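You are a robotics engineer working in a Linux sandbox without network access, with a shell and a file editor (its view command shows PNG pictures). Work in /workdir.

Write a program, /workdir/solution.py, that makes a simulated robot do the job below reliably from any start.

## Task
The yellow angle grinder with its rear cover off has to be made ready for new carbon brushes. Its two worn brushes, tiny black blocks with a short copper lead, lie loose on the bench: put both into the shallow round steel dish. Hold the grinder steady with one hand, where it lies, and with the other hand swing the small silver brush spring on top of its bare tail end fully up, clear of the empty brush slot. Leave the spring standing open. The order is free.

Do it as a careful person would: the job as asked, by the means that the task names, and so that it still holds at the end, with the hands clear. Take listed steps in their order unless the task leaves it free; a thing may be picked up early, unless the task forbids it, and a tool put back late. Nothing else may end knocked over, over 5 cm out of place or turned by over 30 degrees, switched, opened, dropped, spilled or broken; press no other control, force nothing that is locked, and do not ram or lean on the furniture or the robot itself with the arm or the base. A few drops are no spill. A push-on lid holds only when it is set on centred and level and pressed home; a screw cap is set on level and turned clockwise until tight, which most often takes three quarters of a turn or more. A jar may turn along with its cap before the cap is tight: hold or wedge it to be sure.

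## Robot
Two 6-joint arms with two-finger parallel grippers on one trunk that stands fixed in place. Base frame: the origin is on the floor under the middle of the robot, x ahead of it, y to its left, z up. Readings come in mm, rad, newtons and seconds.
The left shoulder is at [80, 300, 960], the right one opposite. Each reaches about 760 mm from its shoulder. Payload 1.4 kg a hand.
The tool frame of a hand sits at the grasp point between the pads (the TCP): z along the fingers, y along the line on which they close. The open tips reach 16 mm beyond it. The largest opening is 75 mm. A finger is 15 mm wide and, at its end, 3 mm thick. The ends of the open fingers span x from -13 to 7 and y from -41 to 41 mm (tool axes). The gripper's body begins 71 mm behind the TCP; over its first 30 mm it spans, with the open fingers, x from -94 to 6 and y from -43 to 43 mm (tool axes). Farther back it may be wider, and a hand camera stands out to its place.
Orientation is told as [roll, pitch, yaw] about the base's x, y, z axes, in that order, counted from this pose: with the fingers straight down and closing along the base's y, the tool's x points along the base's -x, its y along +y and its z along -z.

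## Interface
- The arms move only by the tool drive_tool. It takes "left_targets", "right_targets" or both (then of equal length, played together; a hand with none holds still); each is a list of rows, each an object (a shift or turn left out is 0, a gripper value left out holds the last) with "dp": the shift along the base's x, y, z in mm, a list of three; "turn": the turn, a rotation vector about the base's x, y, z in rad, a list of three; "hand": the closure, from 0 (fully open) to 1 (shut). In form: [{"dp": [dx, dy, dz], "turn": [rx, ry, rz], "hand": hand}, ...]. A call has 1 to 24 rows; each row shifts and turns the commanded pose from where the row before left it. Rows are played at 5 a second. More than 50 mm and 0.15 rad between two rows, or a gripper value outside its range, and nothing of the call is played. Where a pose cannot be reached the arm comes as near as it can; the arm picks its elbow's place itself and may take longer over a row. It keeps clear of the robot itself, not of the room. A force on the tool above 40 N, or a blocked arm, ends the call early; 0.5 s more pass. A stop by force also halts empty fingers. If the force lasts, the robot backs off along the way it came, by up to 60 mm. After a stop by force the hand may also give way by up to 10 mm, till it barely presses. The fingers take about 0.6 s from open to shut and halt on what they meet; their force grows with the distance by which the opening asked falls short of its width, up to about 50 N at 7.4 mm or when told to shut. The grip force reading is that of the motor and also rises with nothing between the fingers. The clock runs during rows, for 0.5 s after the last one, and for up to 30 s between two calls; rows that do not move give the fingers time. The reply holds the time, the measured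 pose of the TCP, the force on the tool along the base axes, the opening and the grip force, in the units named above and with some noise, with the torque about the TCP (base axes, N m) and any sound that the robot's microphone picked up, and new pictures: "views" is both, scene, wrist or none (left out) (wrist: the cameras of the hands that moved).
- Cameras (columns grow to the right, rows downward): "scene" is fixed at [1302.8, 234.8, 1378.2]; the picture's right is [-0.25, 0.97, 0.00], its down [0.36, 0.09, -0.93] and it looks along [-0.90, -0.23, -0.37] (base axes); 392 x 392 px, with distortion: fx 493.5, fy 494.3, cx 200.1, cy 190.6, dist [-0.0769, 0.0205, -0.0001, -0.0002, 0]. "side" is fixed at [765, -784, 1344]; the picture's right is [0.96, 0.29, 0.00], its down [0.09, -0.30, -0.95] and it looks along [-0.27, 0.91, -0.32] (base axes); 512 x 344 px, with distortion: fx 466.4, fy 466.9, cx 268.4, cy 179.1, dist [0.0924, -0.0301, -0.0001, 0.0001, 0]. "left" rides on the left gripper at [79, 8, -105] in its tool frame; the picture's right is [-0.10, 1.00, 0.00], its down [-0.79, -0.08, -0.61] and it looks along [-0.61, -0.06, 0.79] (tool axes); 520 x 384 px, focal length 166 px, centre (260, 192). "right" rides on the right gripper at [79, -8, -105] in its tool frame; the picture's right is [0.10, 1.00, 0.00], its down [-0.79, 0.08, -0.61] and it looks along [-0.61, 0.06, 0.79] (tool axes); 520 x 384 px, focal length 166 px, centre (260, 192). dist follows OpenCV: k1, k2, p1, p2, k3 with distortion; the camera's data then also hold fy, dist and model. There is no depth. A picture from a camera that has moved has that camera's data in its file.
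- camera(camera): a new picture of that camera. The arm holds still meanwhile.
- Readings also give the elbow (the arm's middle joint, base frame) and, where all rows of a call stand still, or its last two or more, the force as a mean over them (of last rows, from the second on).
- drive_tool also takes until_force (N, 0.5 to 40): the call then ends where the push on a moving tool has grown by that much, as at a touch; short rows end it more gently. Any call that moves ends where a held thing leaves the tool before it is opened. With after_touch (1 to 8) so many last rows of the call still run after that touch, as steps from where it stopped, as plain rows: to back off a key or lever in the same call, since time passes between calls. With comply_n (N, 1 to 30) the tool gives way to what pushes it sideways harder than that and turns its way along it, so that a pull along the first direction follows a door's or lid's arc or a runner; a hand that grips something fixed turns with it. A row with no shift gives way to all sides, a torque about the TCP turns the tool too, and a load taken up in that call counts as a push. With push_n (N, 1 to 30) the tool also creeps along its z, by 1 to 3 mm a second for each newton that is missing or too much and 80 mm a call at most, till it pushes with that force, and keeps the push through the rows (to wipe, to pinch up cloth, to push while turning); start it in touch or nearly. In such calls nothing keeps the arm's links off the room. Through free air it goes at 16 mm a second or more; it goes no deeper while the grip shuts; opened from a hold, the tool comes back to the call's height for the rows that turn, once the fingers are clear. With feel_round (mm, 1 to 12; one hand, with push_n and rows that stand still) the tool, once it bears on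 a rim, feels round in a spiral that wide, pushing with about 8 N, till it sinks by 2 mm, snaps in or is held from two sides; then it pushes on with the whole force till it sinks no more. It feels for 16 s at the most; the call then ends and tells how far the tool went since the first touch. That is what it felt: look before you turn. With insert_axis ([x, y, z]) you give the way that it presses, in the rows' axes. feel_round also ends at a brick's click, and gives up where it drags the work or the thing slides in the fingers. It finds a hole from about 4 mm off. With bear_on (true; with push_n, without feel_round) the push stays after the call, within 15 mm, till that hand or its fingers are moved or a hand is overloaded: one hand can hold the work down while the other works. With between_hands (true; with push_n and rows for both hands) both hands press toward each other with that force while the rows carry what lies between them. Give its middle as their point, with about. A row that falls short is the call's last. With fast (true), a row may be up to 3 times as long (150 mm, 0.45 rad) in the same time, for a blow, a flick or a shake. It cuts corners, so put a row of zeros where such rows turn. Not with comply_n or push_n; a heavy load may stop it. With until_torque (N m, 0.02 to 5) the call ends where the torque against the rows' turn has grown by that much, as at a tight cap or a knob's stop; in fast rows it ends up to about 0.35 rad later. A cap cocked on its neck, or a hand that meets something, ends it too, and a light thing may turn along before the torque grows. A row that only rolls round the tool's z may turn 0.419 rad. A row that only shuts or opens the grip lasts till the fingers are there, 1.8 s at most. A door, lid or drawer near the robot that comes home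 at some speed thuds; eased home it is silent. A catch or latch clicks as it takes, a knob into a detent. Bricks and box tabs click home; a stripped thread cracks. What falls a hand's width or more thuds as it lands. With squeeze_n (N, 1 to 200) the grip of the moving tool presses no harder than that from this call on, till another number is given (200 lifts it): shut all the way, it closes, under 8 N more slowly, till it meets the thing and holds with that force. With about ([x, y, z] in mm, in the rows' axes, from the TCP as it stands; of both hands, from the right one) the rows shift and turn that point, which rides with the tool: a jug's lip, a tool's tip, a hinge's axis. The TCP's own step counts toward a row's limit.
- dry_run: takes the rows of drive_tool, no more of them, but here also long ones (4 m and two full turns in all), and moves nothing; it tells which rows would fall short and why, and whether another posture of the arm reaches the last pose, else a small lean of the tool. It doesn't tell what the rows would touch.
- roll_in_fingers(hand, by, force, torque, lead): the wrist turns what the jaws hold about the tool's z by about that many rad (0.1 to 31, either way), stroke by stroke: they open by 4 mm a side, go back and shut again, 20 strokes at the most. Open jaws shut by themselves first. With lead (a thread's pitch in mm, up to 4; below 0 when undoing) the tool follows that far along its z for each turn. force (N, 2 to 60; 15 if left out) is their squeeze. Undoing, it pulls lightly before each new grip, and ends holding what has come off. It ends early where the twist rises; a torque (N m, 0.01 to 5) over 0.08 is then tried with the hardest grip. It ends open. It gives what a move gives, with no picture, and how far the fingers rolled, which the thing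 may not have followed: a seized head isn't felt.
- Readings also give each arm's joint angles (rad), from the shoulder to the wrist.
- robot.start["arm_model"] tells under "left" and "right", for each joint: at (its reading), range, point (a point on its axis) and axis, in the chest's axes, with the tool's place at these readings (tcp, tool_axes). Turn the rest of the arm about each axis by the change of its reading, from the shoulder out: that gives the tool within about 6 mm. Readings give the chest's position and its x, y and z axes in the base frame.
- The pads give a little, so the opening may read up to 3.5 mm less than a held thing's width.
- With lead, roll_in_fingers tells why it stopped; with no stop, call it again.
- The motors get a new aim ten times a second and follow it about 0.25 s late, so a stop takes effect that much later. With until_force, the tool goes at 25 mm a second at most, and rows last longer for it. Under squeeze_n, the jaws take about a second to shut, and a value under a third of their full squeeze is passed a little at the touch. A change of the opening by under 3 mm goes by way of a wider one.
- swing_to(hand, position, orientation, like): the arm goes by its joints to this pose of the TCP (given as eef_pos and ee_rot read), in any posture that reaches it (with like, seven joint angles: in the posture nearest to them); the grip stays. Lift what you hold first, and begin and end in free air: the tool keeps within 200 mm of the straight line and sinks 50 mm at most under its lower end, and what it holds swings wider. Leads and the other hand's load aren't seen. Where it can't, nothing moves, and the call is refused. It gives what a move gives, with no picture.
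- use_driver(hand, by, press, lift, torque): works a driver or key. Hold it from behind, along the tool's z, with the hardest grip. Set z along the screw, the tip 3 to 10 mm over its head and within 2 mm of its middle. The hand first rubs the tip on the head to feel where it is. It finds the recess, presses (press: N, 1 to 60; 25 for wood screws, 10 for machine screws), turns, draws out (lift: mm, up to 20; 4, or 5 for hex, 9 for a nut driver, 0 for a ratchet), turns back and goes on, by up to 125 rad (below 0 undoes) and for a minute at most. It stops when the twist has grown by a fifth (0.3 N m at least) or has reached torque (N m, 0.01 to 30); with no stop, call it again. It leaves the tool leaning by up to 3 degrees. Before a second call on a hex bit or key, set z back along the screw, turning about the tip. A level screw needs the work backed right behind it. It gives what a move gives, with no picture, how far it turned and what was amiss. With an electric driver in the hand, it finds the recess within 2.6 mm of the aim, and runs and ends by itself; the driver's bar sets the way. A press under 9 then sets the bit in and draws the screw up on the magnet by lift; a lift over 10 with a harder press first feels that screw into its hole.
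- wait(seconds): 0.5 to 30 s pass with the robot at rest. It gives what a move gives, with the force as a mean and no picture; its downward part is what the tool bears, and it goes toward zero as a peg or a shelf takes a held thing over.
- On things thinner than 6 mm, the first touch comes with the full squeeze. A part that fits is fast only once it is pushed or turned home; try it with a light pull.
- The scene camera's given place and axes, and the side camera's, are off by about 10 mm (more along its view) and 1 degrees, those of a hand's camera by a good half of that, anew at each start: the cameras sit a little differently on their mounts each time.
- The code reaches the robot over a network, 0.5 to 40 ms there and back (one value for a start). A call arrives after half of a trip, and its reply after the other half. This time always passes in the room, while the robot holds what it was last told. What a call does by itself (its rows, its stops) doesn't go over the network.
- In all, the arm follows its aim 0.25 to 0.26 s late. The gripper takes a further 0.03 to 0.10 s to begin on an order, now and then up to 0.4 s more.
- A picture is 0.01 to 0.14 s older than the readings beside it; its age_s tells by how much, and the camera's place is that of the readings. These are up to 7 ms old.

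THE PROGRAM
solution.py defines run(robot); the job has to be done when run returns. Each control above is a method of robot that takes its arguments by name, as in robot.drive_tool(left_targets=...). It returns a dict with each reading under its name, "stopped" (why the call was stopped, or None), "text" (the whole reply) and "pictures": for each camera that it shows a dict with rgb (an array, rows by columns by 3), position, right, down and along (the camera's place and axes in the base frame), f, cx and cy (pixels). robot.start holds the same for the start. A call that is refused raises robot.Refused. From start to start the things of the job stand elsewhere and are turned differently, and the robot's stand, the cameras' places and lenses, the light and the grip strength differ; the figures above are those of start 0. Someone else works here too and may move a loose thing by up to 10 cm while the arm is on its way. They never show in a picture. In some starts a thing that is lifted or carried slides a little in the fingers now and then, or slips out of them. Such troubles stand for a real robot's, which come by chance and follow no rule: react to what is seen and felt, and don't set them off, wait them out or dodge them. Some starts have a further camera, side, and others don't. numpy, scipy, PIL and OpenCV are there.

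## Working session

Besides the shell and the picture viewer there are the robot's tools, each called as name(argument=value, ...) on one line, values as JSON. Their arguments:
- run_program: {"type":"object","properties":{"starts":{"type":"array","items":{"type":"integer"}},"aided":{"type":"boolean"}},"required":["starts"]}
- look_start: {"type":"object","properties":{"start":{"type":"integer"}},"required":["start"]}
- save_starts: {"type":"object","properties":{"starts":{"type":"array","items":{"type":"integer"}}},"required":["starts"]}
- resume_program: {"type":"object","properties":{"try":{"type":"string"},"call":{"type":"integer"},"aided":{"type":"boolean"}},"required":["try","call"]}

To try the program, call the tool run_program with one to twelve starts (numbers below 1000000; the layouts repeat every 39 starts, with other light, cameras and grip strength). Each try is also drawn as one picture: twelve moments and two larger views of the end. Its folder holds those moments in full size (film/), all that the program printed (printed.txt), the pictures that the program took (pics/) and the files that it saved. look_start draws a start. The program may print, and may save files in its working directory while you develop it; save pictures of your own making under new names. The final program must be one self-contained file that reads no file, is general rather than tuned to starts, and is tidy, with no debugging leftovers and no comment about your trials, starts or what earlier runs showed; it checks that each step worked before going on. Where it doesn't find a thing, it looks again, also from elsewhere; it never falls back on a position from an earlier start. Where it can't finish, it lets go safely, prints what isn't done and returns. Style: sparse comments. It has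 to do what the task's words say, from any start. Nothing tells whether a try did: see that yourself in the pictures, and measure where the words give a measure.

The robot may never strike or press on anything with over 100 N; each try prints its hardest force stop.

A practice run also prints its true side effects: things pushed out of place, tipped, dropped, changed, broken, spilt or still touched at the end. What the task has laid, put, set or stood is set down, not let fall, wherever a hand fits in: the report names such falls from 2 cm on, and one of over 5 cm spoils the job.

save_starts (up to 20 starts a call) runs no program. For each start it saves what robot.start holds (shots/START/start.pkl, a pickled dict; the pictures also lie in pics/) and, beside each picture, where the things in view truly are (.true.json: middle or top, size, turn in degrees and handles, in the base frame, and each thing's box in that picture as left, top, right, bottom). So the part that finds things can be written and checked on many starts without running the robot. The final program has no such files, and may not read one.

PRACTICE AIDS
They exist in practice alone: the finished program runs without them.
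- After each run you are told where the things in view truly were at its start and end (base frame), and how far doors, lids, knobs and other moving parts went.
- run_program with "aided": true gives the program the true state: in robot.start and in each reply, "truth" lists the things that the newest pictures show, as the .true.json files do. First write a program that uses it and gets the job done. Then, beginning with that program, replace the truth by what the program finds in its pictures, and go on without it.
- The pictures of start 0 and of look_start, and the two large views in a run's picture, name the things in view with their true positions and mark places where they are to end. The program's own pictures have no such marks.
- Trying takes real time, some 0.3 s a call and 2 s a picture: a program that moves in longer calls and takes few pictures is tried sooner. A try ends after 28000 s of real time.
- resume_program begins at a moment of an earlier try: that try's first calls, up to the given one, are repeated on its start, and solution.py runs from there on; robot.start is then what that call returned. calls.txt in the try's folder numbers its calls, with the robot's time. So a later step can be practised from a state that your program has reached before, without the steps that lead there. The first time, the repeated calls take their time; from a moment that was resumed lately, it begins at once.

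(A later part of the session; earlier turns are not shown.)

run_program(starts=[1], aided=true)

```text
start 1: the program ran to its end; ended at 22 s after 13 calls; force stops 0; side effects: none; picture: runs/003_start1/film.png
truly, at the start (base frame, mm): worn carbon brush middle [660.0, -75.0, 927.0], turned 63.0 degrees; steel parts dish middle [665.0, 30.0, 941.0], turned -90.0 degrees; used carbon brush middle [650.0, -126.0, 927.0], turned -90.0 degrees; angle grinder middle [531.0, 132.0, 959.0], turned 0.0 degrees; solder spool middle [509.0, 392.0, 938.0], turned -90.0 degrees; rear cover middle [530.0, -291.0, 950.0], turned 1.0 degrees; worn grinding disc middle [530.0, 248.0, 938.0], turned -90.0 degrees; disc guard middle [540.0, 219.0, 940.0], turned to -0.0 degrees (shut -40.0, open 40.0); spindle lock button middle [520.0, 207.0, 1002.0], slid to -0.0 (shut 0.0, open 4.0); cross-head screwdriver middle [519.0, -113.0, 928.0], turned -66.0 degrees; tape lock slider middle [599.0, 384.0, 937.0], slid to 0.0 (shut 0.0, open 6.0); grinder switch middle [565.0, 121.0, 963.0], slid to -0.0 (shut 0.0, open 12.0); grinder cord middle [629.0, -381.0, 929.0]; tape measure middle [635.0, 381.0, 937.0], turned -87.0 degrees; side handle middle [464.0, 610.0, 941.0], turned 172.0 degrees; soldering gun middle [587.0, 607.0, 936.0], turned -103.0 degrees
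truly, at the end (base frame, mm): worn carbon brush middle [660.0, -75.0, 927.0], turned 63.0 degrees; steel parts dish middle [665.0, 30.0, 941.0], turned -90.0 degrees; used carbon brush middle [650.0, -126.0, 927.0], turned -90.0 degrees; angle grinder middle [531.0, 132.0, 959.0], turned 0.0 degrees; guard clamp lever middle [509.0, 271.0, 955.0], turned to -0.0 degrees (shut 0.0, open 70.0); spindle lock button middle [520.0, 207.0, 1002.0], slid to -0.0 (shut 0.0, open 4.0); solder spool middle [509.0, 392.0, 938.0], turned -90.0 degrees; worn grinding disc middle [530.0, 248.0, 938.0], turned -90.0 degrees; disc guard middle [540.0, 219.0, 940.0], turned to -0.0 degrees (shut -40.0, open 40.0); grinder switch middle [565.0, 121.0, 963.0], slid to -0.0 (shut 0.0, open 12.0); rear cover middle [530.0, -291.0, 950.0], turned 1.0 degrees; cross-head screwdriver middle [519.0, -113.0, 928.0], turned -66.0 degrees; tape measure middle [635.0, 381.0, 937.0], turned -87.0 degrees; side handle middle [464.0, 610.0, 941.0], turned 172.0 degrees; soldering gun middle [587.0, 607.0, 936.0], turned -103.0 degrees; blue lead middle [690.0, 266.0, 921.0], turned -76.0 degrees
truly, parts that move: disc guard turns from -40 (shut) to 40 (open) degrees: -0 at the start, -0 to -0 on the way, -0 at the end; spindle lock button slides from 0 (shut) to 4 (open) mm: -0 at the start, -0 to -0 on the way, -0 at the end; tape lock slider slides from 0 (shut) to 6 (open) mm: 0 at the start, 0 to 0 on the way, 0 at the end; grinder switch slides from 0 (shut) to 12 (open) mm: -0 at the start, -0 to -0 on the way, -0 at the end; guard clamp lever turns from 0 (shut) to 70 (open) degrees: -0 at the start, -0 to -0 on the way, -0 at the end; tape hook slides from 0 (shut) to 48 (open) mm: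 -0 at the start, -0 to -0 on the way, -0 at the end
inder', 'centre': [531.0, 132.0, 959.0], 'size': [76.0, 66.0, 279.0], 'yaw': 0.0, 'tilt': 99, 'foot_top_z': [905.0, 1013.0]}
{'name': 'cross-head screwdriver', 'centre': [519.0, -113.0, 928.0], 'size': [207.0, 27.0, 24.0], 'yaw': -66.0, 'tilt': 13, 'foot_top_z': [908.0, 948.0]}
{'name': 'guard clamp lever', 'centre': [509.0, 271.0, 955.0], 'handles': [[518.0, 280.0, 956.0]], 'moves': 'turns', 'axis': [0.01, -0.15, 0.99], 'pivot': [498.0, 260.0, 953.0], 'now': -0.0, 'shut_open': [0.0, 70.0]}
{'name': 'spindle lock button', 'centre': [520.0, 207.0, 1002.0], 'moves': 'slides', 'axis': [-0.01, 0.15, -0.99], 'now': -0.0, 'shut_open': [0.0, 4.0]}
{'name': 'solder spool', 'centre': [509.0, 392.0, 938.0], 'size': [56.0, 62.0, 36.0], 'yaw': -90.0, 'tilt': 0, 'foot_top_z': [920.0, 956.0]}
{'name': 'worn grinding disc', 'centre': [530.0, 248.0, 938.0], 'size': [115.0, 115.0, 3.0], 'yaw': -90.0, 'tilt': 171, 'foot_top_z': [927.0, 949.0]}
{'name': 'rear cover', 'centre': [530.0, -291.0, 950.0], 'size': [72.0, 65.0, 117.0], 'yaw': 1.0, 'tilt': 95, 'foot_top_z': [913.0, 987.0]}
{'name': 'disc guard', 'centre': [540.0, 219.0, 940.0], 'handles': [[592.0, 248.0, 938.0]], 'moves': 'turns', 'axis': [0.01, -0.15, 0.99], 'pivot': [530.0, 246.0, 948.0], 'now': -0.0, 'shut_open': [-40.0, 40.0]}
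{'name': 'grinder switch', 'centre': [565.0, 121.0, 963.0], 'handles': [[570.0, 126.0, 964.0]], 'moves': 'slides', 'axis': [-0.01, 0.99, 0.15], 'now': -0.0, 'shut_open': [0.0, 12.0]}
{'name': 'tape hook', 'centre': [603.0, 398.0, 937.0], 'moves': 'slides', 'axis': [-0.05, 1.0, 0.0], 'now': -0.0, 'shut_open': [0.0, 48.0]}
{'name': 'tape measure', 'centre': [635.0, 381.0, 937.0], 'size': [68.0, 66.0, 34.0], 'yaw': -87.0, 'tilt': 0, 'foot_top_z': [920.0, 954.0]}
{'name': 'side handle', 'centre': [464.0, 610.0, 941.0], 'size': [42.0, 42.0, 118.0], 'yaw': 172.0, 'tilt': 90, 'foot_top_z': [918.0, 964.0]}
{'name': 'soldering gun', 'centre': [587.0, 607.0, 936.0], 'size': [238.0, 154.0, 46.0], 'yaw': -103.0, 'tilt': 4, 'foot_top_z': [903.0, 968.0]}
cmd [ 531.    0. 1060.] [0, 0, 0.8] got [273.5, -134.4, 1024.3] [-0.001, -0.012, 0.794] [-3.0, -2.7, -3.5] None 16.7
cmd [ 531.    0. 1010.] [0, 0, 1.5] got [275.0, -132.8, 973.6] [0.004, -0.004, 1.489] [2.3, 2.3, 0.9] None 18.9
cmd [ 531.    0. 1080.] [0, 0, 1.5] got [272.8, -133.7, 1033.4] [-0.004, -0.012, 1.494] [-2.4, -3.0, -3.3] None 20.0
cmd [ 400. -200. 1080.] [0, 0, 0] got [216.2, -222.6, 1031.1] [-0.003, -0.019, 0.82] [0.0, 1.3, 1.9] None 21.9
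```

```bash
cd /workdir; ls -R runs | head -80; cat runs/003_start1/calls.txt; grep -v "^{'name" runs/003_start1/printed.txt | cut -c1-600
```

```text
runs:
003_start1

runs/003_start1:
calls.txt
film
film.png
log.pkl
pics
printed.txt
solution.py

runs/003_start1/film:
00_0s.png
01_0s.png
02_6s.png
03_6s.png
04_12s.png
05_12s.png
06_14s.png
07_14s.png
08_20s.png
09_20s.png
10_22s.png
11_22s.png

runs/003_start1/pics:
000_left.json
000_left.png
000_right.json
000_right.png
000_scene.json
000_scene.png
000_side.json
000_side.png
001_right.json
001_right.png
002_left.json
002_left.png
003_right.json
003_right.png
004_right.json
004_right.png
007_right.json
007_right.png
008_right.json
008_right.png
009_right.json
009_right.png
011_right.json
011_right.png
011_scene.json
011_scene.png
012_right.json
012_right.png
013_right.json
013_right.png
1 1.8 s drive_tool
2 3.5 s drive_tool
3 4.5 s drive_tool
4 6.0 s drive_tool
5 7.2 s drive_tool
6 9.5 s drive_tool
7 10.9 s drive_tool
8 12.4 s drive_tool
9 14.0 s drive_tool
10 16.7 s drive_tool
11 18.9 s drive_tool
12 20.0 s drive_tool
13 21.9 s drive_tool
/workdir/runs/003_start1 ['.link', 'solution.py', 'printed.txt', 'pics'] 3.13.15 (main, Aug  5 2026, 12:25:43) [GCC 15.3.0] True ['Refused', '__class__', '__delattr__', '__dict__', '__dir__', '__doc__', '__eq__', '__firstlineno__', '__format__', '__ge__', '__getattr__', '__getattribute__', '__getstate__', '__gt__', '__hash__', '__init__', '__init_subclass__', '__le__', '__lt__', '__module__', '__ne__', '__new__', '__reduce__', '__reduce_ex__', '__repr__', '__setattr__', '__sizeof__', '__static_attributes__', '__str__', '__subclasshook__', '__weakref__', '_answer', '_n', 'start']
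dict_keys(['stopped', 'text', 'time_s', 'left_eef_pos', 'left_ee_rot', 'left_force', 'left_moment', 'left_gripper_width', 'left_finger_force', 'left_joint angles', 'left_elbow', 'right_eef_pos', 'right_ee_rot', 'right_force', 'right_moment', 'right_gripper_width', 'right_finger_force', 'right_joint angles', 'right_elbow', 'chest position', 'chest axes', 'truth', 'pictures', 'arm_model'])
['worn carbon brush', 'steel parts dish', 'used carbon brush', 'angle grinder', 'solder spool', 'rear cover', 'worn grinding disc', 'disc guard', 'spindle lock button', 'cross-head screwdriver', 'tape lock slider', 'grinder switch', 'grinder cord', 'tape measure', 'side handle', 'soldering gun']
cmd [ 308. -300. 1080.] [0, 0, 0] got [307.5, -300.1, 1032.3] [0.002, -0.004, 0.002] [-2.8, -1.0, -1.7] None 1.8
time_s: 1.8
left_eef_pos: [306.2, 299.8, 885.5]
left_ee_rot: [-0.007, -0.003, -0.002]
left_force: [-0.9, -0.4, -0.3]
left_moment: [0.05, 0.01, 0.0]
left_gripper_width: 75.1
left_finger_force: 0.0
left_joint angles: [-0.003, 0.136, 0.0, 2.063, 0.937, 1.564, -0.003]
left_elbow: [115.9, 299.1, 1222.8]
right_eef_pos: [307.5, -300.1, 1032.3]
right_ee_rot: [0.002, -0.004, 0.002]
right_force: [-2.8, -1.0, -1.7]
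right_moment: [-0.04, -0.02, 0.05]
right_gripper_width: 75.0
right_finger_force: 0.0
right_joint angles: [-0.002, 0.089, 0.0, 1.524, 1.527, 1.569, -0.003]
right_elbow: [103.7, -300.0, 1224.0]
right hand out of reach, approached as far as the arm can: row 6 (row 6: joint 4 at its end (1 is at the shoulder); short by 18.0 mm and 0.0 rad)
right joints allow a turn about the tool's z of: [2.094, -2.094]
chest position: [0.0, 0.0, 960.0]
chest axes: [[1.0, 0.0, 0.0], [0.0, 1.0, 0.0], [0.0, 0.0, 1.0]]
dict_keys(['stopped', 'text', 'time_s', 'left_eef_pos', 'left_ee_rot', 'left_force', 'left_moment', 'left_gripper_width', 'left_finger_force', 'left_joint angles', 'left_elbow', 'right_eef_pos', 'right_ee_rot', 'right_force', 'right_moment', 'right_gripper_width', 'right_finger_force', 'right_joint angles', 'right_elbow', 'right hand out of reach, approached as far as the arm can', "right joints allow a turn about the tool's z of", 'chest position', 'chest axes', 'truth', 'pictures'])
cmd [ 308.  300. 1080.] [0, 0, 0] got [306.5, 299.6, 1033.6] [-0.003, -0.007, -0.002] [1.5, 1.6, 1.3] None 3.5
cmd [ 600. -150. 1060.] [0, 0, 0] got [340.8, -282.8, 1030.0] [0.003, -0.007, 0.004] [-5.7, -0.7, -2.1] None 4.5
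cmd [ 620. -150.  980.] [0, 0, 0] got [364.5, -282.0, 953.9] [0.004, -0.016, 0.002] [-0.1, -1.2, 1.4] None 6.0
cmd [ 620. -150. 1060.] [0, 0, 0] got [361.4, -282.4, 1025.4] [0.005, -0.01, 0.0] [-5.6, 0.1, -3.4] None 7.2
cmd [ 531.   20. 1060.] [0, 0, 0] got [273.7, -113.1, 1025.5] [0.005, -0.009, 0.005] [-2.1, -1.8, -1.5] None 9.5
cmd [ 531.   20. 1010.] [0, 0, 0] got [274.3, -111.9, 973.4] [0.0, 0.0, 0.004] [3.3, 1.4, 0.4] None 10.9
cmd [ 590.   20. 1010.] [0, -0.3, 0] got [332.1, -110.0, 973.2] [0.002, -0.297, -0.002] [1.4, 3.0, 0.8] None 12.4
cmd [ 610.   20. 1020.] [0, -0.6, 0] got [353.5, -111.7, 983.0] [0.002, -0.599, -0.005] [2.6, 1.0, 2.3] None 14.0
cmd [ 531.    0. 1060.] [0, 0, 0.8] got [273.5, -134.4, 1024.3] [-0.001, -0.012, 0.794] [-3.0, -2.7, -3.5] None 16.7
cmd [ 531.    0. 1010.] [0, 0, 1.5] got [275.0, -132.8, 973.6] [0.004, -0.004, 1.489] [2.3, 2.3, 0.9] None 18.9
cmd [ 531.    0. 1080.] [0, 0, 1.5] got [272.8, -133.7, 1033.4] [-0.004, -0.012, 1.494] [-2.4, -3.0, -3.3] None 20.0
cmd [ 400. -200. 1080.] [0, 0, 0] got [216.2, -222.6, 1031.1] [-0.003, -0.019, 0.82] [0.0, 1.3, 1.9] None 21.9
```

View /workdir/runs/003_start1/film.png

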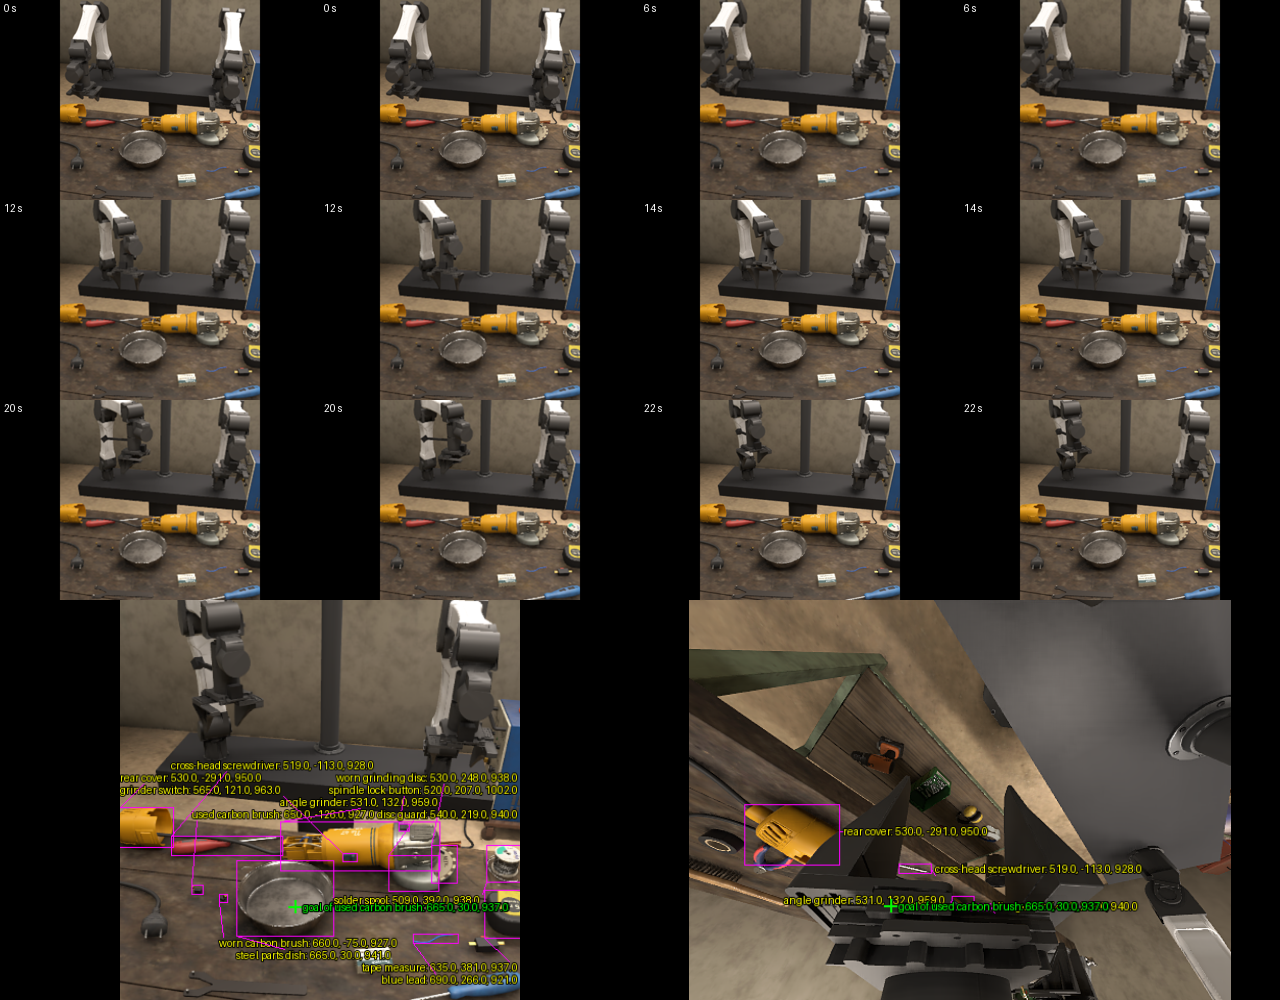

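```bash
cd /workdir; cat > dev/kin.py <<'E'
import numpy as np
from scipy.spatial.transform import Rotation as Rot
R0=np.diag([-1.,1,-1])
def rot(rpy): return Rot.from_euler('xyz',rpy).as_matrix()@R0
def rv(w):
    w=np.asarray(w,float); t=np.linalg.norm(w)
    if t<1e-12: return np.eye(3)
    x,y,z=w/t; K=np.array([[0,-z,y],[z,0,-x],[-y,x,0]])
    return np.eye(3)+np.sin(t)*K+(1-np.cos(t))*K@K
def lg(R): return Rot.from_matrix(R).as_rotvec()
class Kin:
    def __init__(s,start,h):
        m=start['arm_model'][h]
        s.use=[i for i,a in enumerate(m['axis']) if np.linalg.norm(a)>.5]
        c=np.array(start['chest position']);A=np.array(start['chest axes']).T
        s.at=np.array(m['at'])[s.use]; s.rng=np.array(m['range'])[s.use]
        s.pt=np.array(m['point'])[s.use]@A.T+c; s.ax=np.array(m['axis'])[s.use]@A.T
        s.ax/=np.linalg.norm(s.ax,axis=1)[:,None]
        s.tcp=A@m['tcp']+c
        u,_,v=np.linalg.svd(A@np.array(m['tool_axes']).T); s.R=u@v
    def fk(s,q,full=False):
        R=np.eye(3);t=np.zeros(3);P=[];A=[]
        for i in range(6):
            P.append(R@s.pt[i]+t);A.append(R@s.ax[i])
            Q=rv(s.ax[i]*(q[i]-s.at[i]))
            t=t+R@(s.pt[i]-Q@s.pt[i]);R=R@Q
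        p=R@s.tcp+t
        if full: return p,R@s.R,np.array(P),np.array(A)
        return p,R@s.R
    def ik(s,p,R,q=None):
        q=s.at.copy() if q is None else np.array(q,float)
        for it in range(60):
            a,B,P,A=s.fk(q,True)
            e=np.r_[p-a,200*lg(R@B.T)]
            if np.linalg.norm(e)<.05: break
            J=np.vstack([np.cross(A,a-P).T,200*A.T])
            d=np.linalg.solve(J.T@J+25*np.eye(6),J.T@e)
            q=q+d*min(1,.4/np.abs(d).max())
        m=min((q-s.rng[:,0]).min(),(s.rng[:,1]-q).min())
        return q,(m if np.linalg.norm(e)<.5 else -9)
E
cat > dev/t1.py <<'E'
import sys;sys.path.insert(0,'dev')
from kin import *
import pickle
s=pickle.load(open('shots/1/start.pkl','rb'))
K=Kin(s,'right')
L=pickle.load(open('runs/003_start1/log.pkl','rb'))
for r in L:
    p,R=K.fk(np.array(r['right_joint angles'])[K.use])
    print((p-r['right_eef_pos']).round(1),lg(R@rot(r['right_ee_rot']).T).round(3))
for pitch in (0,-.2,-.4,-.6,-.9):
    print('pitch',pitch)
    for z in range(1200,919,-20):
        print(z,' '.join('%5.2f'%max(-1,K.ik(np.array([x,-300,z]),rot([0,pitch,0]))[1]) for x in range(250,901,50)))
E
python3 dev/t1.py
```

```text
[-0.4 -0.3 -0.1] [-0.     0.002 -0.001]
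[-0.5  0.1 -0.2] [ 0.001  0.002 -0.001]
[ 0.3 -0.2 -0. ] [ 0.001 -0.     0.   ]
[ 0.   0.3 -0. ] [0.    0.001 0.   ]
[-0.1 -0.1  0. ] [-0.001 -0.    -0.   ]
[-0.  -0.   0.1] [ 0.001  0.    -0.   ]
[ 0.1  0.2 -0.1] [-0.001  0.    -0.001]
[ 0.  -0.  -0.5] [-0.     0.001  0.001]
[-0.1  0.1 -0.5] [-0.001  0.    -0.001]
[-0.1  0.1  0.1] [-0.    -0.001 -0.   ]
[ 0.1 -0.4 -0. ] [-0.001 -0.    -0.001]
[0.5 0.1 0.1] [ 0.    -0.001  0.   ]
[-0.1  0.4 -0.1] [0.001 0.001 0.001]
pitch 0
1200 -1.00 -1.00 -1.00 -1.00 -1.00 -1.00 -1.00 -1.00 -1.00 -1.00 -1.00 -1.00 -1.00 -1.00
1180 -0.74 -1.00 -1.00 -1.00 -1.00 -1.00 -1.00 -1.00 -1.00 -1.00 -1.00 -1.00 -1.00 -1.00
1160 -0.58 -0.72 -1.00 -1.00 -1.00 -1.00 -1.00 -1.00 -1.00 -1.00 -1.00 -1.00 -1.00 -1.00
1140 -0.47 -0.52 -1.00 -1.00 -1.00 -1.00 -1.00 -1.00 -1.00 -1.00 -1.00 -1.00 -1.00 -1.00
1120 -0.37 -0.39 -0.53 -1.00 -1.00 -1.00 -1.00 -1.00 -1.00 -1.00 -1.00 -1.00 -1.00 -1.00
1100 -0.27 -0.29 -0.37 -1.00 -1.00 -1.00 -1.00 -1.00 -1.00 -1.00 -1.00 -1.00 -1.00 -1.00
1080 -0.19 -0.19 -0.25 -0.44 -1.00 -1.00 -1.00 -1.00 -1.00 -1.00 -1.00 -1.00 -1.00 -1.00
1060 -0.11 -0.11 -0.15 -0.28 -1.00 -1.00 -1.00 -1.00 -1.00 -1.00 -1.00 -1.00 -1.00 -1.00
1040 -0.03 -0.02 -0.06 -0.16 -1.00 -1.00 -1.00 -1.00 -1.00 -1.00 -1.00 -1.00 -1.00 -1.00
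1020  0.05  0.06  0.03 -0.06 -0.28 -1.00 -1.00 -1.00 -1.00 -1.00 -1.00 -1.00 -1.00 -1.00
1000  0.13  0.14  0.11  0.03 -0.13 -1.00 -1.00 -1.00 -1.00 -1.00 -1.00 -1.00 -1.00 -1.00
980  0.21  0.22  0.19  0.12 -0.02 -1.00 -1.00 -1.00 -1.00 -1.00 -1.00 -1.00 -1.00 -1.00
960  0.29  0.30  0.27  0.20  0.07 -1.00 -1.00 -1.00 -1.00 -1.00 -1.00 -1.00 -1.00 -1.00
940  0.37  0.38  0.35  0.28  0.16 -0.13 -1.00 -1.00 -1.00 -1.00 -1.00 -1.00 -1.00 -1.00
920  0.45  0.46  0.42  0.35  0.24  0.01 -1.00 -1.00 -1.00 -1.00 -1.00 -1.00 -1.00 -1.00
pitch -0.2
1200 -0.70 -1.00 -1.00 -1.00 -1.00 -1.00 -1.00 -1.00 -1.00 -1.00 -1.00 -1.00 -1.00 -1.00
1180 -0.51 -0.60 -1.00 -1.00 -1.00 -1.00 -1.00 -1.00 -1.00 -1.00 -1.00 -1.00 -1.00 -1.00
1160 -0.39 -0.41 -1.00 -1.00 -1.00 -1.00 -1.00 -1.00 -1.00 -1.00 -1.00 -1.00 -1.00 -1.00
1140 -0.29 -0.29 -0.35 -1.00 -1.00 -1.00 -1.00 -1.00 -1.00 -1.00 -1.00 -1.00 -1.00 -1.00
1120 -0.20 -0.18 -0.22 -0.38 -1.00 -1.00 -1.00 -1.00 -1.00 -1.00 -1.00 -1.00 -1.00 -1.00
1100 -0.12 -0.09 -0.11 -0.20 -1.00 -1.00 -1.00 -1.00 -1.00 -1.00 -1.00 -1.00 -1.00 -1.00
1080 -0.04 -0.01 -0.01 -0.08 -0.34 -1.00 -1.00 -1.00 -1.00 -1.00 -1.00 -1.00 -1.00 -1.00
1060  0.04  0.08  0.08  0.03 -0.11 -1.00 -1.00 -1.00 -1.00 -1.00 -1.00 -1.00 -1.00 -1.00
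1040  0.12  0.16  0.16  0.12  0.02 -1.00 -1.00 -1.00 -1.00 -1.00 -1.00 -1.00 -1.00 -1.00
1020  0.19  0.24  0.24  0.21  0.12 -0.15 -1.00 -1.00 -1.00 -1.00 -1.00 -1.00 -1.00 -1.00
1000  0.27  0.32  0.32  0.29  0.21  0.03 -1.00 -1.00 -1.00 -1.00 -1.00 -1.00 -1.00 -1.00
980  0.35  0.39  0.40  0.37  0.30  0.15 -1.00 -1.00 -1.00 -1.00 -1.00 -1.00 -1.00 -1.00
960  0.43  0.47  0.48  0.45  0.38  0.25 -1.00 -1.00 -1.00 -1.00 -1.00 -1.00 -1.00 -1.00
940  0.51  0.55  0.56  0.53  0.46  0.34 -0.04 -1.00 -1.00 -1.00 -1.00 -1.00 -1.00 -1.00
920  0.59  0.64  0.64  0.61  0.54  0.42  0.17 -1.00 -1.00 -1.00 -1.00 -1.00 -1.00 -1.00
pitch -0.4
1200 -0.41 -0.43 -1.00 -1.00 -1.00 -1.00 -1.00 -1.00 -1.00 -1.00 -1.00 -1.00 -1.00 -1.00
1180 -0.29 -0.28 -0.33 -1.00 -1.00 -1.00 -1.00 -1.00 -1.00 -1.00 -1.00 -1.00 -1.00 -1.00
1160 -0.20 -0.16 -0.17 -0.31 -1.00 -1.00 -1.00 -1.00 -1.00 -1.00 -1.00 -1.00 -1.00 -1.00
1140 -0.11 -0.06 -0.06 -0.11 -1.00 -1.00 -1.00 -1.00 -1.00 -1.00 -1.00 -1.00 -1.00 -1.00
1120 -0.03  0.03  0.04  0.01 -0.12 -1.00 -1.00 -1.00 -1.00 -1.00 -1.00 -1.00 -1.00 -1.00
1100  0.05  0.11  0.13  0.12  0.04 -1.00 -1.00 -1.00 -1.00 -1.00 -1.00 -1.00 -1.00 -1.00
1080  0.12  0.19  0.22  0.21  0.15 -0.05 -1.00 -1.00 -1.00 -1.00 -1.00 -1.00 -1.00 -1.00
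1060  0.20  0.27  0.30  0.30  0.25  0.12 -1.00 -1.00 -1.00 -1.00 -1.00 -1.00 -1.00 -1.00
1040  0.27  0.34  0.38  0.38  0.35  0.24 -1.00 -1.00 -1.00 -1.00 -1.00 -1.00 -1.00 -1.00
1020  0.34  0.42  0.46  0.47  0.43  0.34  0.10 -1.00 -1.00 -1.00 -1.00 -1.00 -1.00 -1.00
1000  0.41  0.49  0.54  0.55  0.51  0.44  0.26 -1.00 -1.00 -1.00 -1.00 -1.00 -1.00 -1.00
980  0.48  0.57  0.62  0.63  0.60  0.52  0.37 -1.00 -1.00 -1.00 -1.00 -1.00 -1.00 -1.00
960  0.56  0.65  0.70  0.70  0.67  0.60  0.47 -1.00 -1.00 -1.00 -1.00 -1.00 -1.00 -1.00
940  0.64  0.73  0.78  0.78  0.75  0.68  0.56  0.22 -1.00 -1.00 -1.00 -1.00 -1.00 -1.00
920  0.60  0.72  0.86  0.86  0.83  0.76  0.64  0.39 -1.00 -1.00 -1.00 -1.00 -1.00 -1.00
pitch -0.6
1200 -0.17 -0.12 -0.11 -0.21 -1.00 -1.00 -1.00 -1.00 -1.00 -1.00 -1.00 -1.00 -1.00 -1.00
1180 -0.08 -0.01  0.01 -0.01 -1.00 -1.00 -1.00 -1.00 -1.00 -1.00 -1.00 -1.00 -1.00 -1.00
1160  0.01  0.08  0.12  0.12  0.04 -1.00 -1.00 -1.00 -1.00 -1.00 -1.00 -1.00 -1.00 -1.00
1140  0.08  0.16  0.21  0.22  0.18 -0.02 -1.00 -1.00 -1.00 -1.00 -1.00 -1.00 -1.00 -1.00
1120  0.15  0.24  0.29  0.31  0.29  0.19 -1.00 -1.00 -1.00 -1.00 -1.00 -1.00 -1.00 -1.00
1100  0.22  0.31  0.37  0.40  0.39  0.32 -1.00 -1.00 -1.00 -1.00 -1.00 -1.00 -1.00 -1.00
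1080  0.29  0.38  0.45  0.48  0.48  0.42  0.27 -1.00 -1.00 -1.00 -1.00 -1.00 -1.00 -1.00
1060  0.35  0.46  0.53  0.56  0.56  0.52  0.41 -1.00 -1.00 -1.00 -1.00 -1.00 -1.00 -1.00
1040  0.42  0.53  0.60  0.64  0.65  0.61  0.51 -1.00 -1.00 -1.00 -1.00 -1.00 -1.00 -1.00
1020  0.48  0.60  0.68  0.72  0.73  0.69  0.61  0.41 -1.00 -1.00 -1.00 -1.00 -1.00 -1.00
1000  0.55  0.67  0.76  0.80  0.81  0.77  0.69  0.53 -1.00 -1.00 -1.00 -1.00 -1.00 -1.00
980  0.62  0.75  0.84  0.88  0.89  0.85  0.78  0.63 -1.00 -1.00 -1.00 -1.00 -1.00 -1.00
960  0.61  0.70  0.82  0.96  0.96  0.93  0.86  0.72 -1.00 -1.00 -1.00 -1.00 -1.00 -1.00
940  0.53  0.62  0.75  0.91  1.04  1.01  0.93  0.81  0.44 -1.00 -1.00 -1.00 -1.00 -1.00
920  0.45  0.55  0.68  0.85  1.04  1.08  1.01  0.88  0.62 -1.00 -1.00 -1.00 -1.00 -1.00
pitch -0.9
1200  0.18  0.28  0.36  0.41  0.42  0.37 -1.00 -1.00 -1.00 -1.00 -1.00 -1.00 -1.00 -1.00
1180  0.25  0.36  0.44  0.50  0.52  0.49  0.36 -1.00 -1.00 -1.00 -1.00 -1.00 -1.00 -1.00
1160  0.31  0.43  0.52  0.58  0.61  0.60  0.52 -1.00 -1.00 -1.00 -1.00 -1.00 -1.00 -1.00
1140  0.37  0.49  0.59  0.66  0.69  0.69  0.64  0.46 -1.00 -1.00 -1.00 -1.00 -1.00 -1.00
1120  0.43  0.56  0.66  0.74  0.78  0.78  0.74  0.62 -1.00 -1.00 -1.00 -1.00 -1.00 -1.00
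1100  0.48  0.62  0.73  0.81  0.86  0.86  0.83  0.74 -1.00 -1.00 -1.00 -1.00 -1.00 -1.00
1080  0.54  0.69  0.80  0.89  0.93  0.95  0.92  0.84  0.53 -1.00 -1.00 -1.00 -1.00 -1.00
1060  0.59  0.75  0.87  0.96  1.01  1.03  1.00  0.93  0.74 -1.00 -1.00 -1.00 -1.00 -1.00
1040  0.57  0.77  0.84  0.95  1.09  1.11  1.08  1.01  0.88 -1.00 -1.00 -1.00 -1.00 -1.00
1020  0.54  0.69  0.76  0.87  1.02  1.18  1.16  1.10  0.97 -1.00 -1.00 -1.00 -1.00 -1.00
1000  0.50  0.60  0.68  0.79  0.94  1.12  1.24  1.17  1.06  0.50 -1.00 -1.00 -1.00 -1.00
980  0.47  0.52  0.60  0.72  0.87  1.06  1.27  1.25  1.14  0.67 -1.00 -1.00 -1.00 -1.00
960  0.40  0.44  0.53  0.65  0.81  1.00  1.21  1.32  1.21  0.79 -1.00 -1.00 -1.00 -1.00
940  0.32  0.36  0.45  0.59  0.75  0.94  1.16  1.40  1.29  0.88 -1.00 -1.00 -1.00 -1.00
920  0.24  0.28  0.39  0.53  0.70  0.89  1.11  1.37  1.35  0.95 -1.00 -1.00 -1.00 -1.00
```

```bash
cd /workdir; cat > dev/lib.py <<'E'
import numpy as np, pickle
from kin import *
np.set_printoptions(precision=2,suppress=True,linewidth=200)
CAM={'left':np.array([79,8,-105.]),'right':np.array([79,-8,-105.])}
def ori(az,pitch,roll=0):
    return rv([0,0,az])@rv([0,-pitch,0])@R0@rv([0,0,roll])
class Bot:
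    def __init__(s,robot):
        s.robot=robot;s.r=robot.start;s.log=[]
        st=robot.start
        if 'arm_model' not in st: st=pickle.load(open('/workdir/shots/1/start.pkl','rb'))
        s.K={h:Kin(st,h) for h in('left','right')}
        s.cmd={h:s.pose(h) for h in s.K}
    def pose(s,h): return np.array(s.r[h+'_eef_pos']),rot(s.r[h+'_ee_rot'])
    def q(s,h): return np.array(s.r[h+'_joint angles'])[s.K[h].use]
    def az(s,h,p):
        d=np.array(p)-s.K[h].pt[0];return np.arctan2(d[1],d[0])
    def play(s,h,poses,hand=None,still=1,**kw):
        rows=[];p,R=s.cmd[h]
        for a,B in poses:
            rows.append({'dp':[float(x) for x in a-p],'turn':[float(x) for x in lg(B@R.T)]});p,R=a,B
        rows+=[{'dp':[0,0,0]} for _ in range(still)]
        if hand is not None: rows[0]['hand']=hand
        v=kw.pop('views',None)
        for k in range(0,len(rows),24):
            if v and k+24>=len(rows): kw['views']=v
            s.r=r=s.robot.drive_tool(**{h+'_targets':rows[k:k+24]},**kw)
            s.log.append(r)
            if r['stopped']: break
        s.cmd[h]=(p,R)
        a,B=s.pose(h)
        ex=[l for l in r['text'].split('\n') if not l.startswith(('left_','right_','chest','time_s')) and 'allow a turn' not in l]
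        print(len(s.log),h,'cmd',p,'err',a-p,np.degrees(lg(B@R.T)),'F',r[h+'_force'],'w',r[h+'_gripper_width'],r[h+'_finger_force'],r['stopped'],r['time_s'],ex)
        if r['stopped']: s.cmd[h]=s.pose(h)
        return r
    def line(s,h,p,R=None,step=30,**kw):
        p0,Q=s.cmd[h];p=np.array(p,float)
        if R is None:R=Q
        w=lg(R@Q.T);n=int(max(1,np.ceil(np.linalg.norm(p-p0)/step),np.ceil(np.linalg.norm(w)/.12)))
        return s.play(h,[(p0+(p-p0)*i/n,rv(w*i/n)@Q) for i in range(1,n+1)],**kw)
    def joint(s,h,p,R,**kw):
        K=s.K[h];q0,_=K.ik(*s.cmd[h],s.q(h));q1,m=K.ik(np.array(p,float),R,np.array([s.az(h,p)*K.ax[0][2],.6,1.3,.6,1.57,0]))
        if m<0.01: print('unreachable',p,m,q1);return None
        for n in range(1,80):
            P=[K.fk(q0+(q1-q0)*i/n) for i in range(n+1)]
            if all(np.linalg.norm(a[0]-b[0])<35 and np.linalg.norm(lg(a[1]@b[1].T))<.13 for a,b in zip(P,P[1:])):break
        return s.play(h,P[1:],**kw)
    def cam(s,c):
        r=s.robot.camera(camera=c);s.log.append(r);return r
    def save(s): pickle.dump(s.log,open('log.pkl','wb'))
E
cat > solution.py <<'E'
import sys;sys.path.insert(0,'/workdir/dev')
from lib import *
def run(robot):
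    b=Bot(robot)
    for h,y in(('right',-300),('left',300)):
        b.line(h,[300,y,1000]);b.line(h,[380,y,1080],ori(0,.6))
    S=np.array([531,35,965.])
    h='right'
    def look(cpos,daz,pitch,roll):
        for pitch in np.arange(pitch,1.5,.05):
            R=ori(b.az(h,cpos)+daz,pitch,roll);p=np.array(cpos)-R@CAM[h]
            if b.K[h].ik(p,R,np.array([b.az(h,p),.6,1.3,.6,1.57,0]))[1]>.03:break
        print('pitch',pitch)
        r=b.joint(h,p,R,views='both',still=2)
        if r:
            for t in r['truth']:
                if 'spring' in t['name']: print(t)
        return r
    look(S+[-90,-70,120],0,.5,0)
    look(S+[-70,-50,80],0,.5,0)
    look(S+[-45,-35,50],0,.5,0)
    look(S+[-70,-50,100],0,.5,0)
    look(S+[0,-90,130],0,.5,-1)
    look(S+[0,-60,150],0,.5,-1.8)
    look(S+[-60,0,150],0,.5,1.8)
    look(S+[-80,0,100],0,.5,0.8)
    look(S+[-90,-70,120],0,.5,0)
    for i in range(3): b.play(h,[],still=2)
    b.save()
E
```

```text
(no output)
```

run_program(starts=[3], aided=true)

```text
start 3: the program ran to its end; ended at 36 s after 17 calls; force stops 0; side effects: none; picture: runs/004_start3/film.png
truly, at the start (base frame, mm): worn carbon brush middle [578.0, -139.0, 927.0], turned 78.0 degrees; steel parts dish middle [573.0, 33.0, 941.0], turned -172.0 degrees; used carbon brush middle [550.0, -126.0, 927.0], turned -90.0 degrees; angle grinder middle [431.0, 132.0, 959.0], turned 0.0 degrees; guard clamp lever middle [409.0, 271.0, 955.0], turned to -0.0 degrees (shut 0.0, open 70.0); spindle lock button middle [420.0, 207.0, 1002.0], slid to -0.0 (shut 0.0, open 4.0); solder spool middle [409.0, 392.0, 938.0], turned -90.0 degrees; worn grinding disc middle [430.0, 248.0, 938.0], turned -90.0 degrees; disc guard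 middle [440.0, 219.0, 940.0], turned to -0.0 degrees (shut -40.0, open 40.0); cover screw middle [419.0, -458.0, 923.0], turned -140.0 degrees; grinder switch middle [465.0, 121.0, 963.0], slid to -0.0 (shut 0.0, open 12.0); tape measure middle [535.0, 381.0, 937.0], turned -87.0 degrees; rear cover middle [430.0, -291.0, 950.0], turned 1.0 degrees; soldering gun middle [487.0, 607.0, 936.0], turned -103.0 degrees; blue lead middle [590.0, 266.0, 921.0], turned -76.0 degrees; spare switch middle [595.0, 340.0, 927.0], turned -80.0 degrees
truly, at the end (base frame, mm): worn carbon brush middle [578.0, -139.0, 927.0], turned 78.0 degrees; steel parts dish middle [573.0, 33.0, 941.0], turned -172.0 degrees; used carbon brush middle [550.0, -126.0, 927.0], turned -90.0 degrees; angle grinder middle [431.0, 132.0, 959.0], turned 0.0 degrees; spindle lock button middle [420.0, 207.0, 1002.0], slid to -0.0 (shut 0.0, open 4.0); guard clamp lever middle [409.0, 271.0, 955.0], turned to -0.0 degrees (shut 0.0, open 70.0); grinder switch middle [465.0, 121.0, 963.0], slid to -0.0 (shut 0.0, open 12.0); worn grinding disc middle [430.0, 248.0, 938.0], turned -90.0 degrees; solder spool middle [409.0, 392.0, 938.0], turned -90.0 degrees; disc guard middle [440.0, 219.0, 940.0], turned to -0.0 degrees (shut -40.0, open 40.0); tape lock slider middle [499.0, 384.0, 937.0], slid to 0.0 (shut 0.0, open 6.0); tape hook middle [503.0, 398.0, 937.0], slid to -0.0 (shut 0.0, open 48.0); brush box flap middle [650.0, 175.0, 936.0], turned to -0.0 degrees (shut 0.0, open 130.0); tape measure middle [535.0, 381.0, 937.0], turned -87.0 degrees; carbon brush box middle [650.0, 175.0, 928.0], turned -76.0 degrees; pin spanner middle [719.0, 7.0, 924.0], turned -84.0 degrees
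truly, parts that move: guard clamp lever turns from 0 (shut) to 70 (open) degrees: -0 at the start, -0 to -0 on the way, -0 at the end; spindle lock button slides from 0 (shut) to 4 (open) mm: -0 at the start, -0 to -0 on the way, -0 at the end; disc guard turns from -40 (shut) to 40 (open) degrees: -0 at the start, -0 to -0 on the way, -0 at the end; grinder switch slides from 0 (shut) to 12 (open) mm: -0 at the start, -0 to -0 on the way, -0 at the end; tape lock slider slides from 0 (shut) to 6 (open) mm: 0 at the start, 0 to 0 on the way, 0 at the end; tape hook slides from 0 (shut) to 48 (open) mm: -0 at the start, -0 to -0 on the way, -0 at the end; brush box flap turns from 0 (shut) to 130 (open) degrees: -0 at the start, -0 to -0 on the way, -0 at the end; spare switch rocker turns from -10 (shut) to 10 (open) degrees: -10 at the start, -10 to -10 on the way, -10 at the end
1 right cmd [ 300. -300. 1000.] err [-3.7 -0.7  0.9] [0.11 0.06 0.17] F [-1.7, -0.3, 0.3] w 75.0 0.0 None 2.0 []
2 right cmd [ 380. -300. 1080.] err [-1.6 -0.5 -5. ] [ 0.    0.97 -0.  ] F [0.3, -0.7, -0.1] w 75.0 0.1 None 3.9 []
3 left cmd [ 300.  300. 1000.] err [ 1.1  1.2 -0.7] [ 0.    0.29 -0.06] F [3.1, 1.6, 2.3] w 75.0 0.0 None 5.0 []
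4 left cmd [ 380.  300. 1080.] err [-0.1  0.5 -2.7] [ 0.1   0.52 -0.16] F [1.7, -0.2, 0.0] w 75.0 0.0 None 6.8 []
pitch 0.9000000000000004
5 right cmd [ 544.28   46.52 1081.59] err [-0.78 -0.82  2.11] [0.11 0.16 0.15] F [2.7, 1.8, 2.4] w 75.0 0.0 None 10.5 []
pitch 0.9000000000000004
6 right cmd [ 563.44   67.57 1041.6 ] err [-0.94 -2.77  4.9 ] [ 0.21  0.02 -0.04] F [-4.6, -3.4, -0.9] w 75.0 0.0 None 12.1 []
pitch 1.0000000000000004
7 right cmd [ 588.55   81.95 1024.74] err [-1.55 -0.55  3.16] [ 0.39 -0.07  0.13] F [-12.4, -8.6, -5.7] w 75.0 0.2 None 13.4 []
pitch 1.0000000000000004
8 right cmd [ 563.19   67.39 1074.73] err [  3.31   0.81 -10.73] [-0.2   0.56 -0.14] F [3.4, 2.5, -0.1] w 75.0 0.2 None 15.1 []
pitch 1.0000000000000004
9 right cmd [ 593.98   57.52 1068.52] err [-0.08 -1.32  5.08] [ 0.7  -0.05 -0.09] F [-2.4, -2.3, -1.1] w 75.0 0.1 None 17.9 []
pitch 0.5
10 right cmd [ 517.11   53.86 1010.53] err [ 1.79 -1.86  3.17] [ 0.32 -0.27 -0.69] F [-1.2, -1.4, -0.8] w 75.0 0.1 None 20.4 []
pitch 0.5
12 right cmd [ 552.83    0.1  1017.97] err [-1.43  1.3  -1.37] [-0.42 -0.21  0.18] F [-6.0, -1.7, -2.6] w 75.0 0.0 None 27.5 []
pitch 0.9500000000000004
13 right cmd [ 575.95   74.72 1053.35] err [ 0.15 -1.02 -6.35] [-0.24  0.73 -0.35] F [-1.1, -0.6, -1.5] w 75.0 0.0 None 30.5 []
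pitch 0.9000000000000004
14 right cmd [ 544.28   46.52 1081.59] err [ 1.42  0.78 -7.99] [-0.21  0.56 -0.13] F [-0.2, -1.1, -2.1] w 75.0 0.1 None 32.8 []
15 right cmd [ 544.28   46.52 1081.59] err [ 1.42  0.88 -7.89] [-0.21  0.56 -0.13] F [0.2, -1.2, -2.3] w 75.0 0.1 None 33.8 []
16 right cmd [ 544.28   46.52 1081.59] err [ 1.42  0.88 -7.79] [-0.21  0.56 -0.13] F [-1.4, -1.3, -2.3] w 75.0 0.1 None 34.7 []
17 right cmd [ 544.28   46.52 1081.59] err [ 1.42  0.98 -7.69] [-0.21  0.56 -0.13] F [-1.2, -0.9, -2.9] w 75.0 0.1 None 35.7 []
```

```bash
cd /workdir; sed -i 's/S=np.array(\[531,35,965.\])/G=[t for t in robot.start["truth"] if t["name"]=="angle grinder"][0]["centre"];S=np.array([G[0],G[1]-97,965.])/' solution.py; cat > dev/pm.py <<'E'
import sys,cv2,numpy as np
out=sys.argv[1];n=int(sys.argv[2]);sc=float(sys.argv[3]);ims=[]
for f in sys.argv[4:]:
    im=cv2.imread(f);im=cv2.resize(im,None,fx=sc,fy=sc,interpolation=cv2.INTER_CUBIC if sc>=1 else cv2.INTER_AREA)
    cv2.putText(im,'/'.join(f.split('/')[-1:]),(5,18),0,0.6,(0,255,255),2);ims.append(im)
H=max(i.shape[0] for i in ims);W=max(i.shape[1] for i in ims)
ims=[cv2.copyMakeBorder(i,0,H-i.shape[0],0,W-i.shape[1],0) for i in ims]
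while len(ims)%n: ims.append(ims[0]*0)
cv2.imwrite(out,np.vstack([np.hstack(ims[k:k+n]) for k in range(0,len(ims),n)]))
E
```

```text
(no output)
```

run_program(starts=[3], aided=true)

```text
start 3: the program ran to its end; ended at 34 s after 17 calls; force stops 0; side effects: none; picture: runs/005_start3/film.png
truly, at the start (base frame, mm): worn carbon brush middle [578.0, -139.0, 927.0], turned 78.0 degrees; steel parts dish middle [573.0, 33.0, 941.0], turned -172.0 degrees; used carbon brush middle [550.0, -126.0, 927.0], turned -90.0 degrees; angle grinder middle [431.0, 132.0, 959.0], turned 0.0 degrees; guard clamp lever middle [409.0, 271.0, 955.0], turned to -0.0 degrees (shut 0.0, open 70.0); spindle lock button middle [420.0, 207.0, 1002.0], slid to -0.0 (shut 0.0, open 4.0); solder spool middle [409.0, 392.0, 938.0], turned -90.0 degrees; worn grinding disc middle [430.0, 248.0, 938.0], turned -90.0 degrees; disc guard middle [440.0, 219.0, 940.0], turned to -0.0 degrees (shut -40.0, open 40.0); cover screw middle [419.0, -458.0, 923.0], turned -140.0 degrees; grinder switch middle [465.0, 121.0, 963.0], slid to -0.0 (shut 0.0, open 12.0); tape measure middle [535.0, 381.0, 937.0], turned -87.0 degrees; rear cover middle [430.0, -291.0, 950.0], turned 1.0 degrees; soldering gun middle [487.0, 607.0, 936.0], turned -103.0 degrees; blue lead middle [590.0, 266.0, 921.0], turned -76.0 degrees; spare switch middle [595.0, 340.0, 927.0], turned -80.0 degrees
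truly, at the end (base frame, mm): worn carbon brush middle [578.0, -139.0, 927.0], turned 78.0 degrees; steel parts dish middle [573.0, 33.0, 941.0], turned -172.0 degrees; used carbon brush middle [550.0, -126.0, 927.0], turned -90.0 degrees; angle grinder middle [441.0, 132.0, 959.0], turned 10.0 degrees; upper brush spring middle [455.0, 60.0, 973.0], turned to 0.0 degrees (shut 0.0, open 80.0); grinder switch middle [477.0, 126.0, 963.0], slid to -0.0 (shut 0.0, open 12.0); guard clamp lever middle [396.0, 265.0, 955.0], turned to -0.0 degrees (shut 0.0, open 70.0); spindle lock button middle [417.0, 204.0, 1002.0], slid to -0.0 (shut 0.0, open 4.0); worn grinding disc middle [421.0, 245.0, 938.0], turned -80.0 degrees; solder spool middle [409.0, 392.0, 938.0], turned -90.0 degrees; disc guard middle [435.0, 219.0, 940.0], turned to -0.0 degrees (shut -40.0, open 40.0); tape measure middle [535.0, 381.0, 937.0], turned -87.0 degrees; cross-head screwdriver middle [423.0, -111.0, 930.0], turned -65.0 degrees; blue lead middle [590.0, 266.0, 921.0], turned -76.0 degrees; spare switch middle [595.0, 340.0, 927.0], turned -80.0 degrees; brush box flap middle [650.0, 175.0, 936.0], turned to -0.0 degrees (shut 0.0, open 130.0)
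truly, parts that move: guard clamp lever turns from 0 (shut) to 70 (open) degrees: -0 at the start, -0 to -0 on the way, -0 at the end; spindle lock button slides from 0 (shut) to 4 (open) mm: -0 at the start, -0 to -0 on the way, -0 at the end; disc guard turns from -40 (shut) to 40 (open) degrees: -0 at the start, -0 to -0 on the way, -0 at the end; grinder switch slides from 0 (shut) to 12 (open) mm: -0 at the start, -0 to -0 on the way, -0 at the end; upper brush spring turns from 0 (shut) to 80 (open) degrees: 0 at the start, 0 to 0 on the way, 0 at the end; brush box flap turns from 0 (shut) to 130 (open) degrees: -0 at the start, -0 to -0 on the way, -0 at the end; tape hook slides from 0 (shut) to 48 (open) mm: -0 at the start, -0 to -0 on the way, -0 at the end; spare switch rocker turns from -10 (shut) to 10 (open) degrees: -10 at the start, -10 to -10 on the way, -10 at the end
_open': [0.0, 80.0]}
pitch 0.55
8 right cmd [ 444.28   74.81 1016.77] err [ 0.22 -1.01 -8.07] [-0.71  0.75  0.07] F [-0.8, -2.4, -2.9] w 74.8 0.2 None 14.4 []
{'name': 'upper brush spring', 'centre': [455.0, 60.0, 973.0], 'handles': [[454.0, 58.0, 974.0]], 'moves': 'turns', 'axis': [0.04, -0.15, 0.99], 'pivot': [458.0, 67.0, 973.0], 'now': 0.0, 'shut_open': [0.0, 80.0]}
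pitch 0.5
9 right cmd [ 460.35   49.18 1020.08] err [ 1.45  0.42 -1.18] [ 0.57  0.04 -0.23] F [0.0, 0.4, -0.8] w 74.8 0.1 None 16.8 []
{'name': 'upper brush spring', 'centre': [455.0, 60.0, 973.0], 'handles': [[454.0, 58.0, 974.0]], 'moves': 'turns', 'axis': [0.04, -0.15, 0.99], 'pivot': [458.0, 67.0, 973.0], 'now': 0.0, 'shut_open': [0.0, 80.0]}
pitch 0.5
10 right cmd [ 408.58   51.87 1010.51] err [ 0.72 -0.07 -4.51] [-0.35  0.71 -0.21] F [3.6, 3.6, 1.7] w 74.8 0.1 None 19.2 []
{'name': 'upper brush spring', 'centre': [455.0, 60.0, 973.0], 'handles': [[454.0, 58.0, 974.0]], 'moves': 'turns', 'axis': [0.04, -0.15, 0.99], 'pivot': [458.0, 67.0, 973.0], 'now': 0.0, 'shut_open': [0.0, 80.0]}
pitch 0.5
12 right cmd [ 456.88   11.74 1017.98] err [-1.98 -0.14  0.52] [-0.6  -0.16  0.17] F [-3.9, -0.4, -1.7] w 74.8 0.0 None 26.1 []
{'name': 'upper brush spring', 'centre': [455.0, 60.0, 973.0], 'handles': [[454.0, 58.0, 974.0]], 'moves': 'turns', 'axis': [0.04, -0.15, 0.99], 'pivot': [458.0, 67.0, 973.0], 'now': 0.0, 'shut_open': [0.0, 80.0]}
pitch 0.55
13 right cmd [ 459.55   82.   1007.25] err [ 0.85 -1.5  -0.35] [ 0.15  0.27 -0.46] F [-3.2, -2.8, -1.0] w 74.8 0.0 None 28.7 []
{'name': 'upper brush spring', 'centre': [455.0, 60.0, 973.0], 'handles': [[454.0, 58.0, 974.0]], 'moves': 'turns', 'axis': [0.04, -0.15, 0.99], 'pivot': [458.0, 67.0, 973.0], 'now': 0.0, 'shut_open': [0.0, 80.0]}
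pitch 0.5
14 right cmd [ 422.59   52.87 1030.71] err [ 1.71  0.43 -6.71] [-0.14  0.66 -0.31] F [5.0, 4.5, 2.5] w 74.8 0.1 None 30.9 []
{'name': 'upper brush spring', 'centre': [455.0, 60.0, 973.0], 'handles': [[454.0, 58.0, 974.0]], 'moves': 'turns', 'axis': [0.04, -0.15, 0.99], 'pivot': [458.0, 67.0, 973.0], 'now': 0.0, 'shut_open': [0.0, 80.0]}
15 right cmd [ 422.59   52.87 1030.71] err [ 1.61  0.43 -6.71] [-0.14  0.66 -0.31] F [4.7, 5.1, 2.4] w 74.8 0.1 None 31.8 []
16 right cmd [ 422.59   52.87 1030.71] err [ 1.61  0.43 -6.71] [-0.14  0.66 -0.31] F [4.5, 4.2, 2.0] w 74.8 0.2 None 32.8 []
17 right cmd [ 422.59   52.87 1030.71] err [ 1.51  0.43 -6.71] [-0.1   0.62 -0.19] F [4.2, 4.8, 2.1] w 74.8 0.0 None 33.7 []
```

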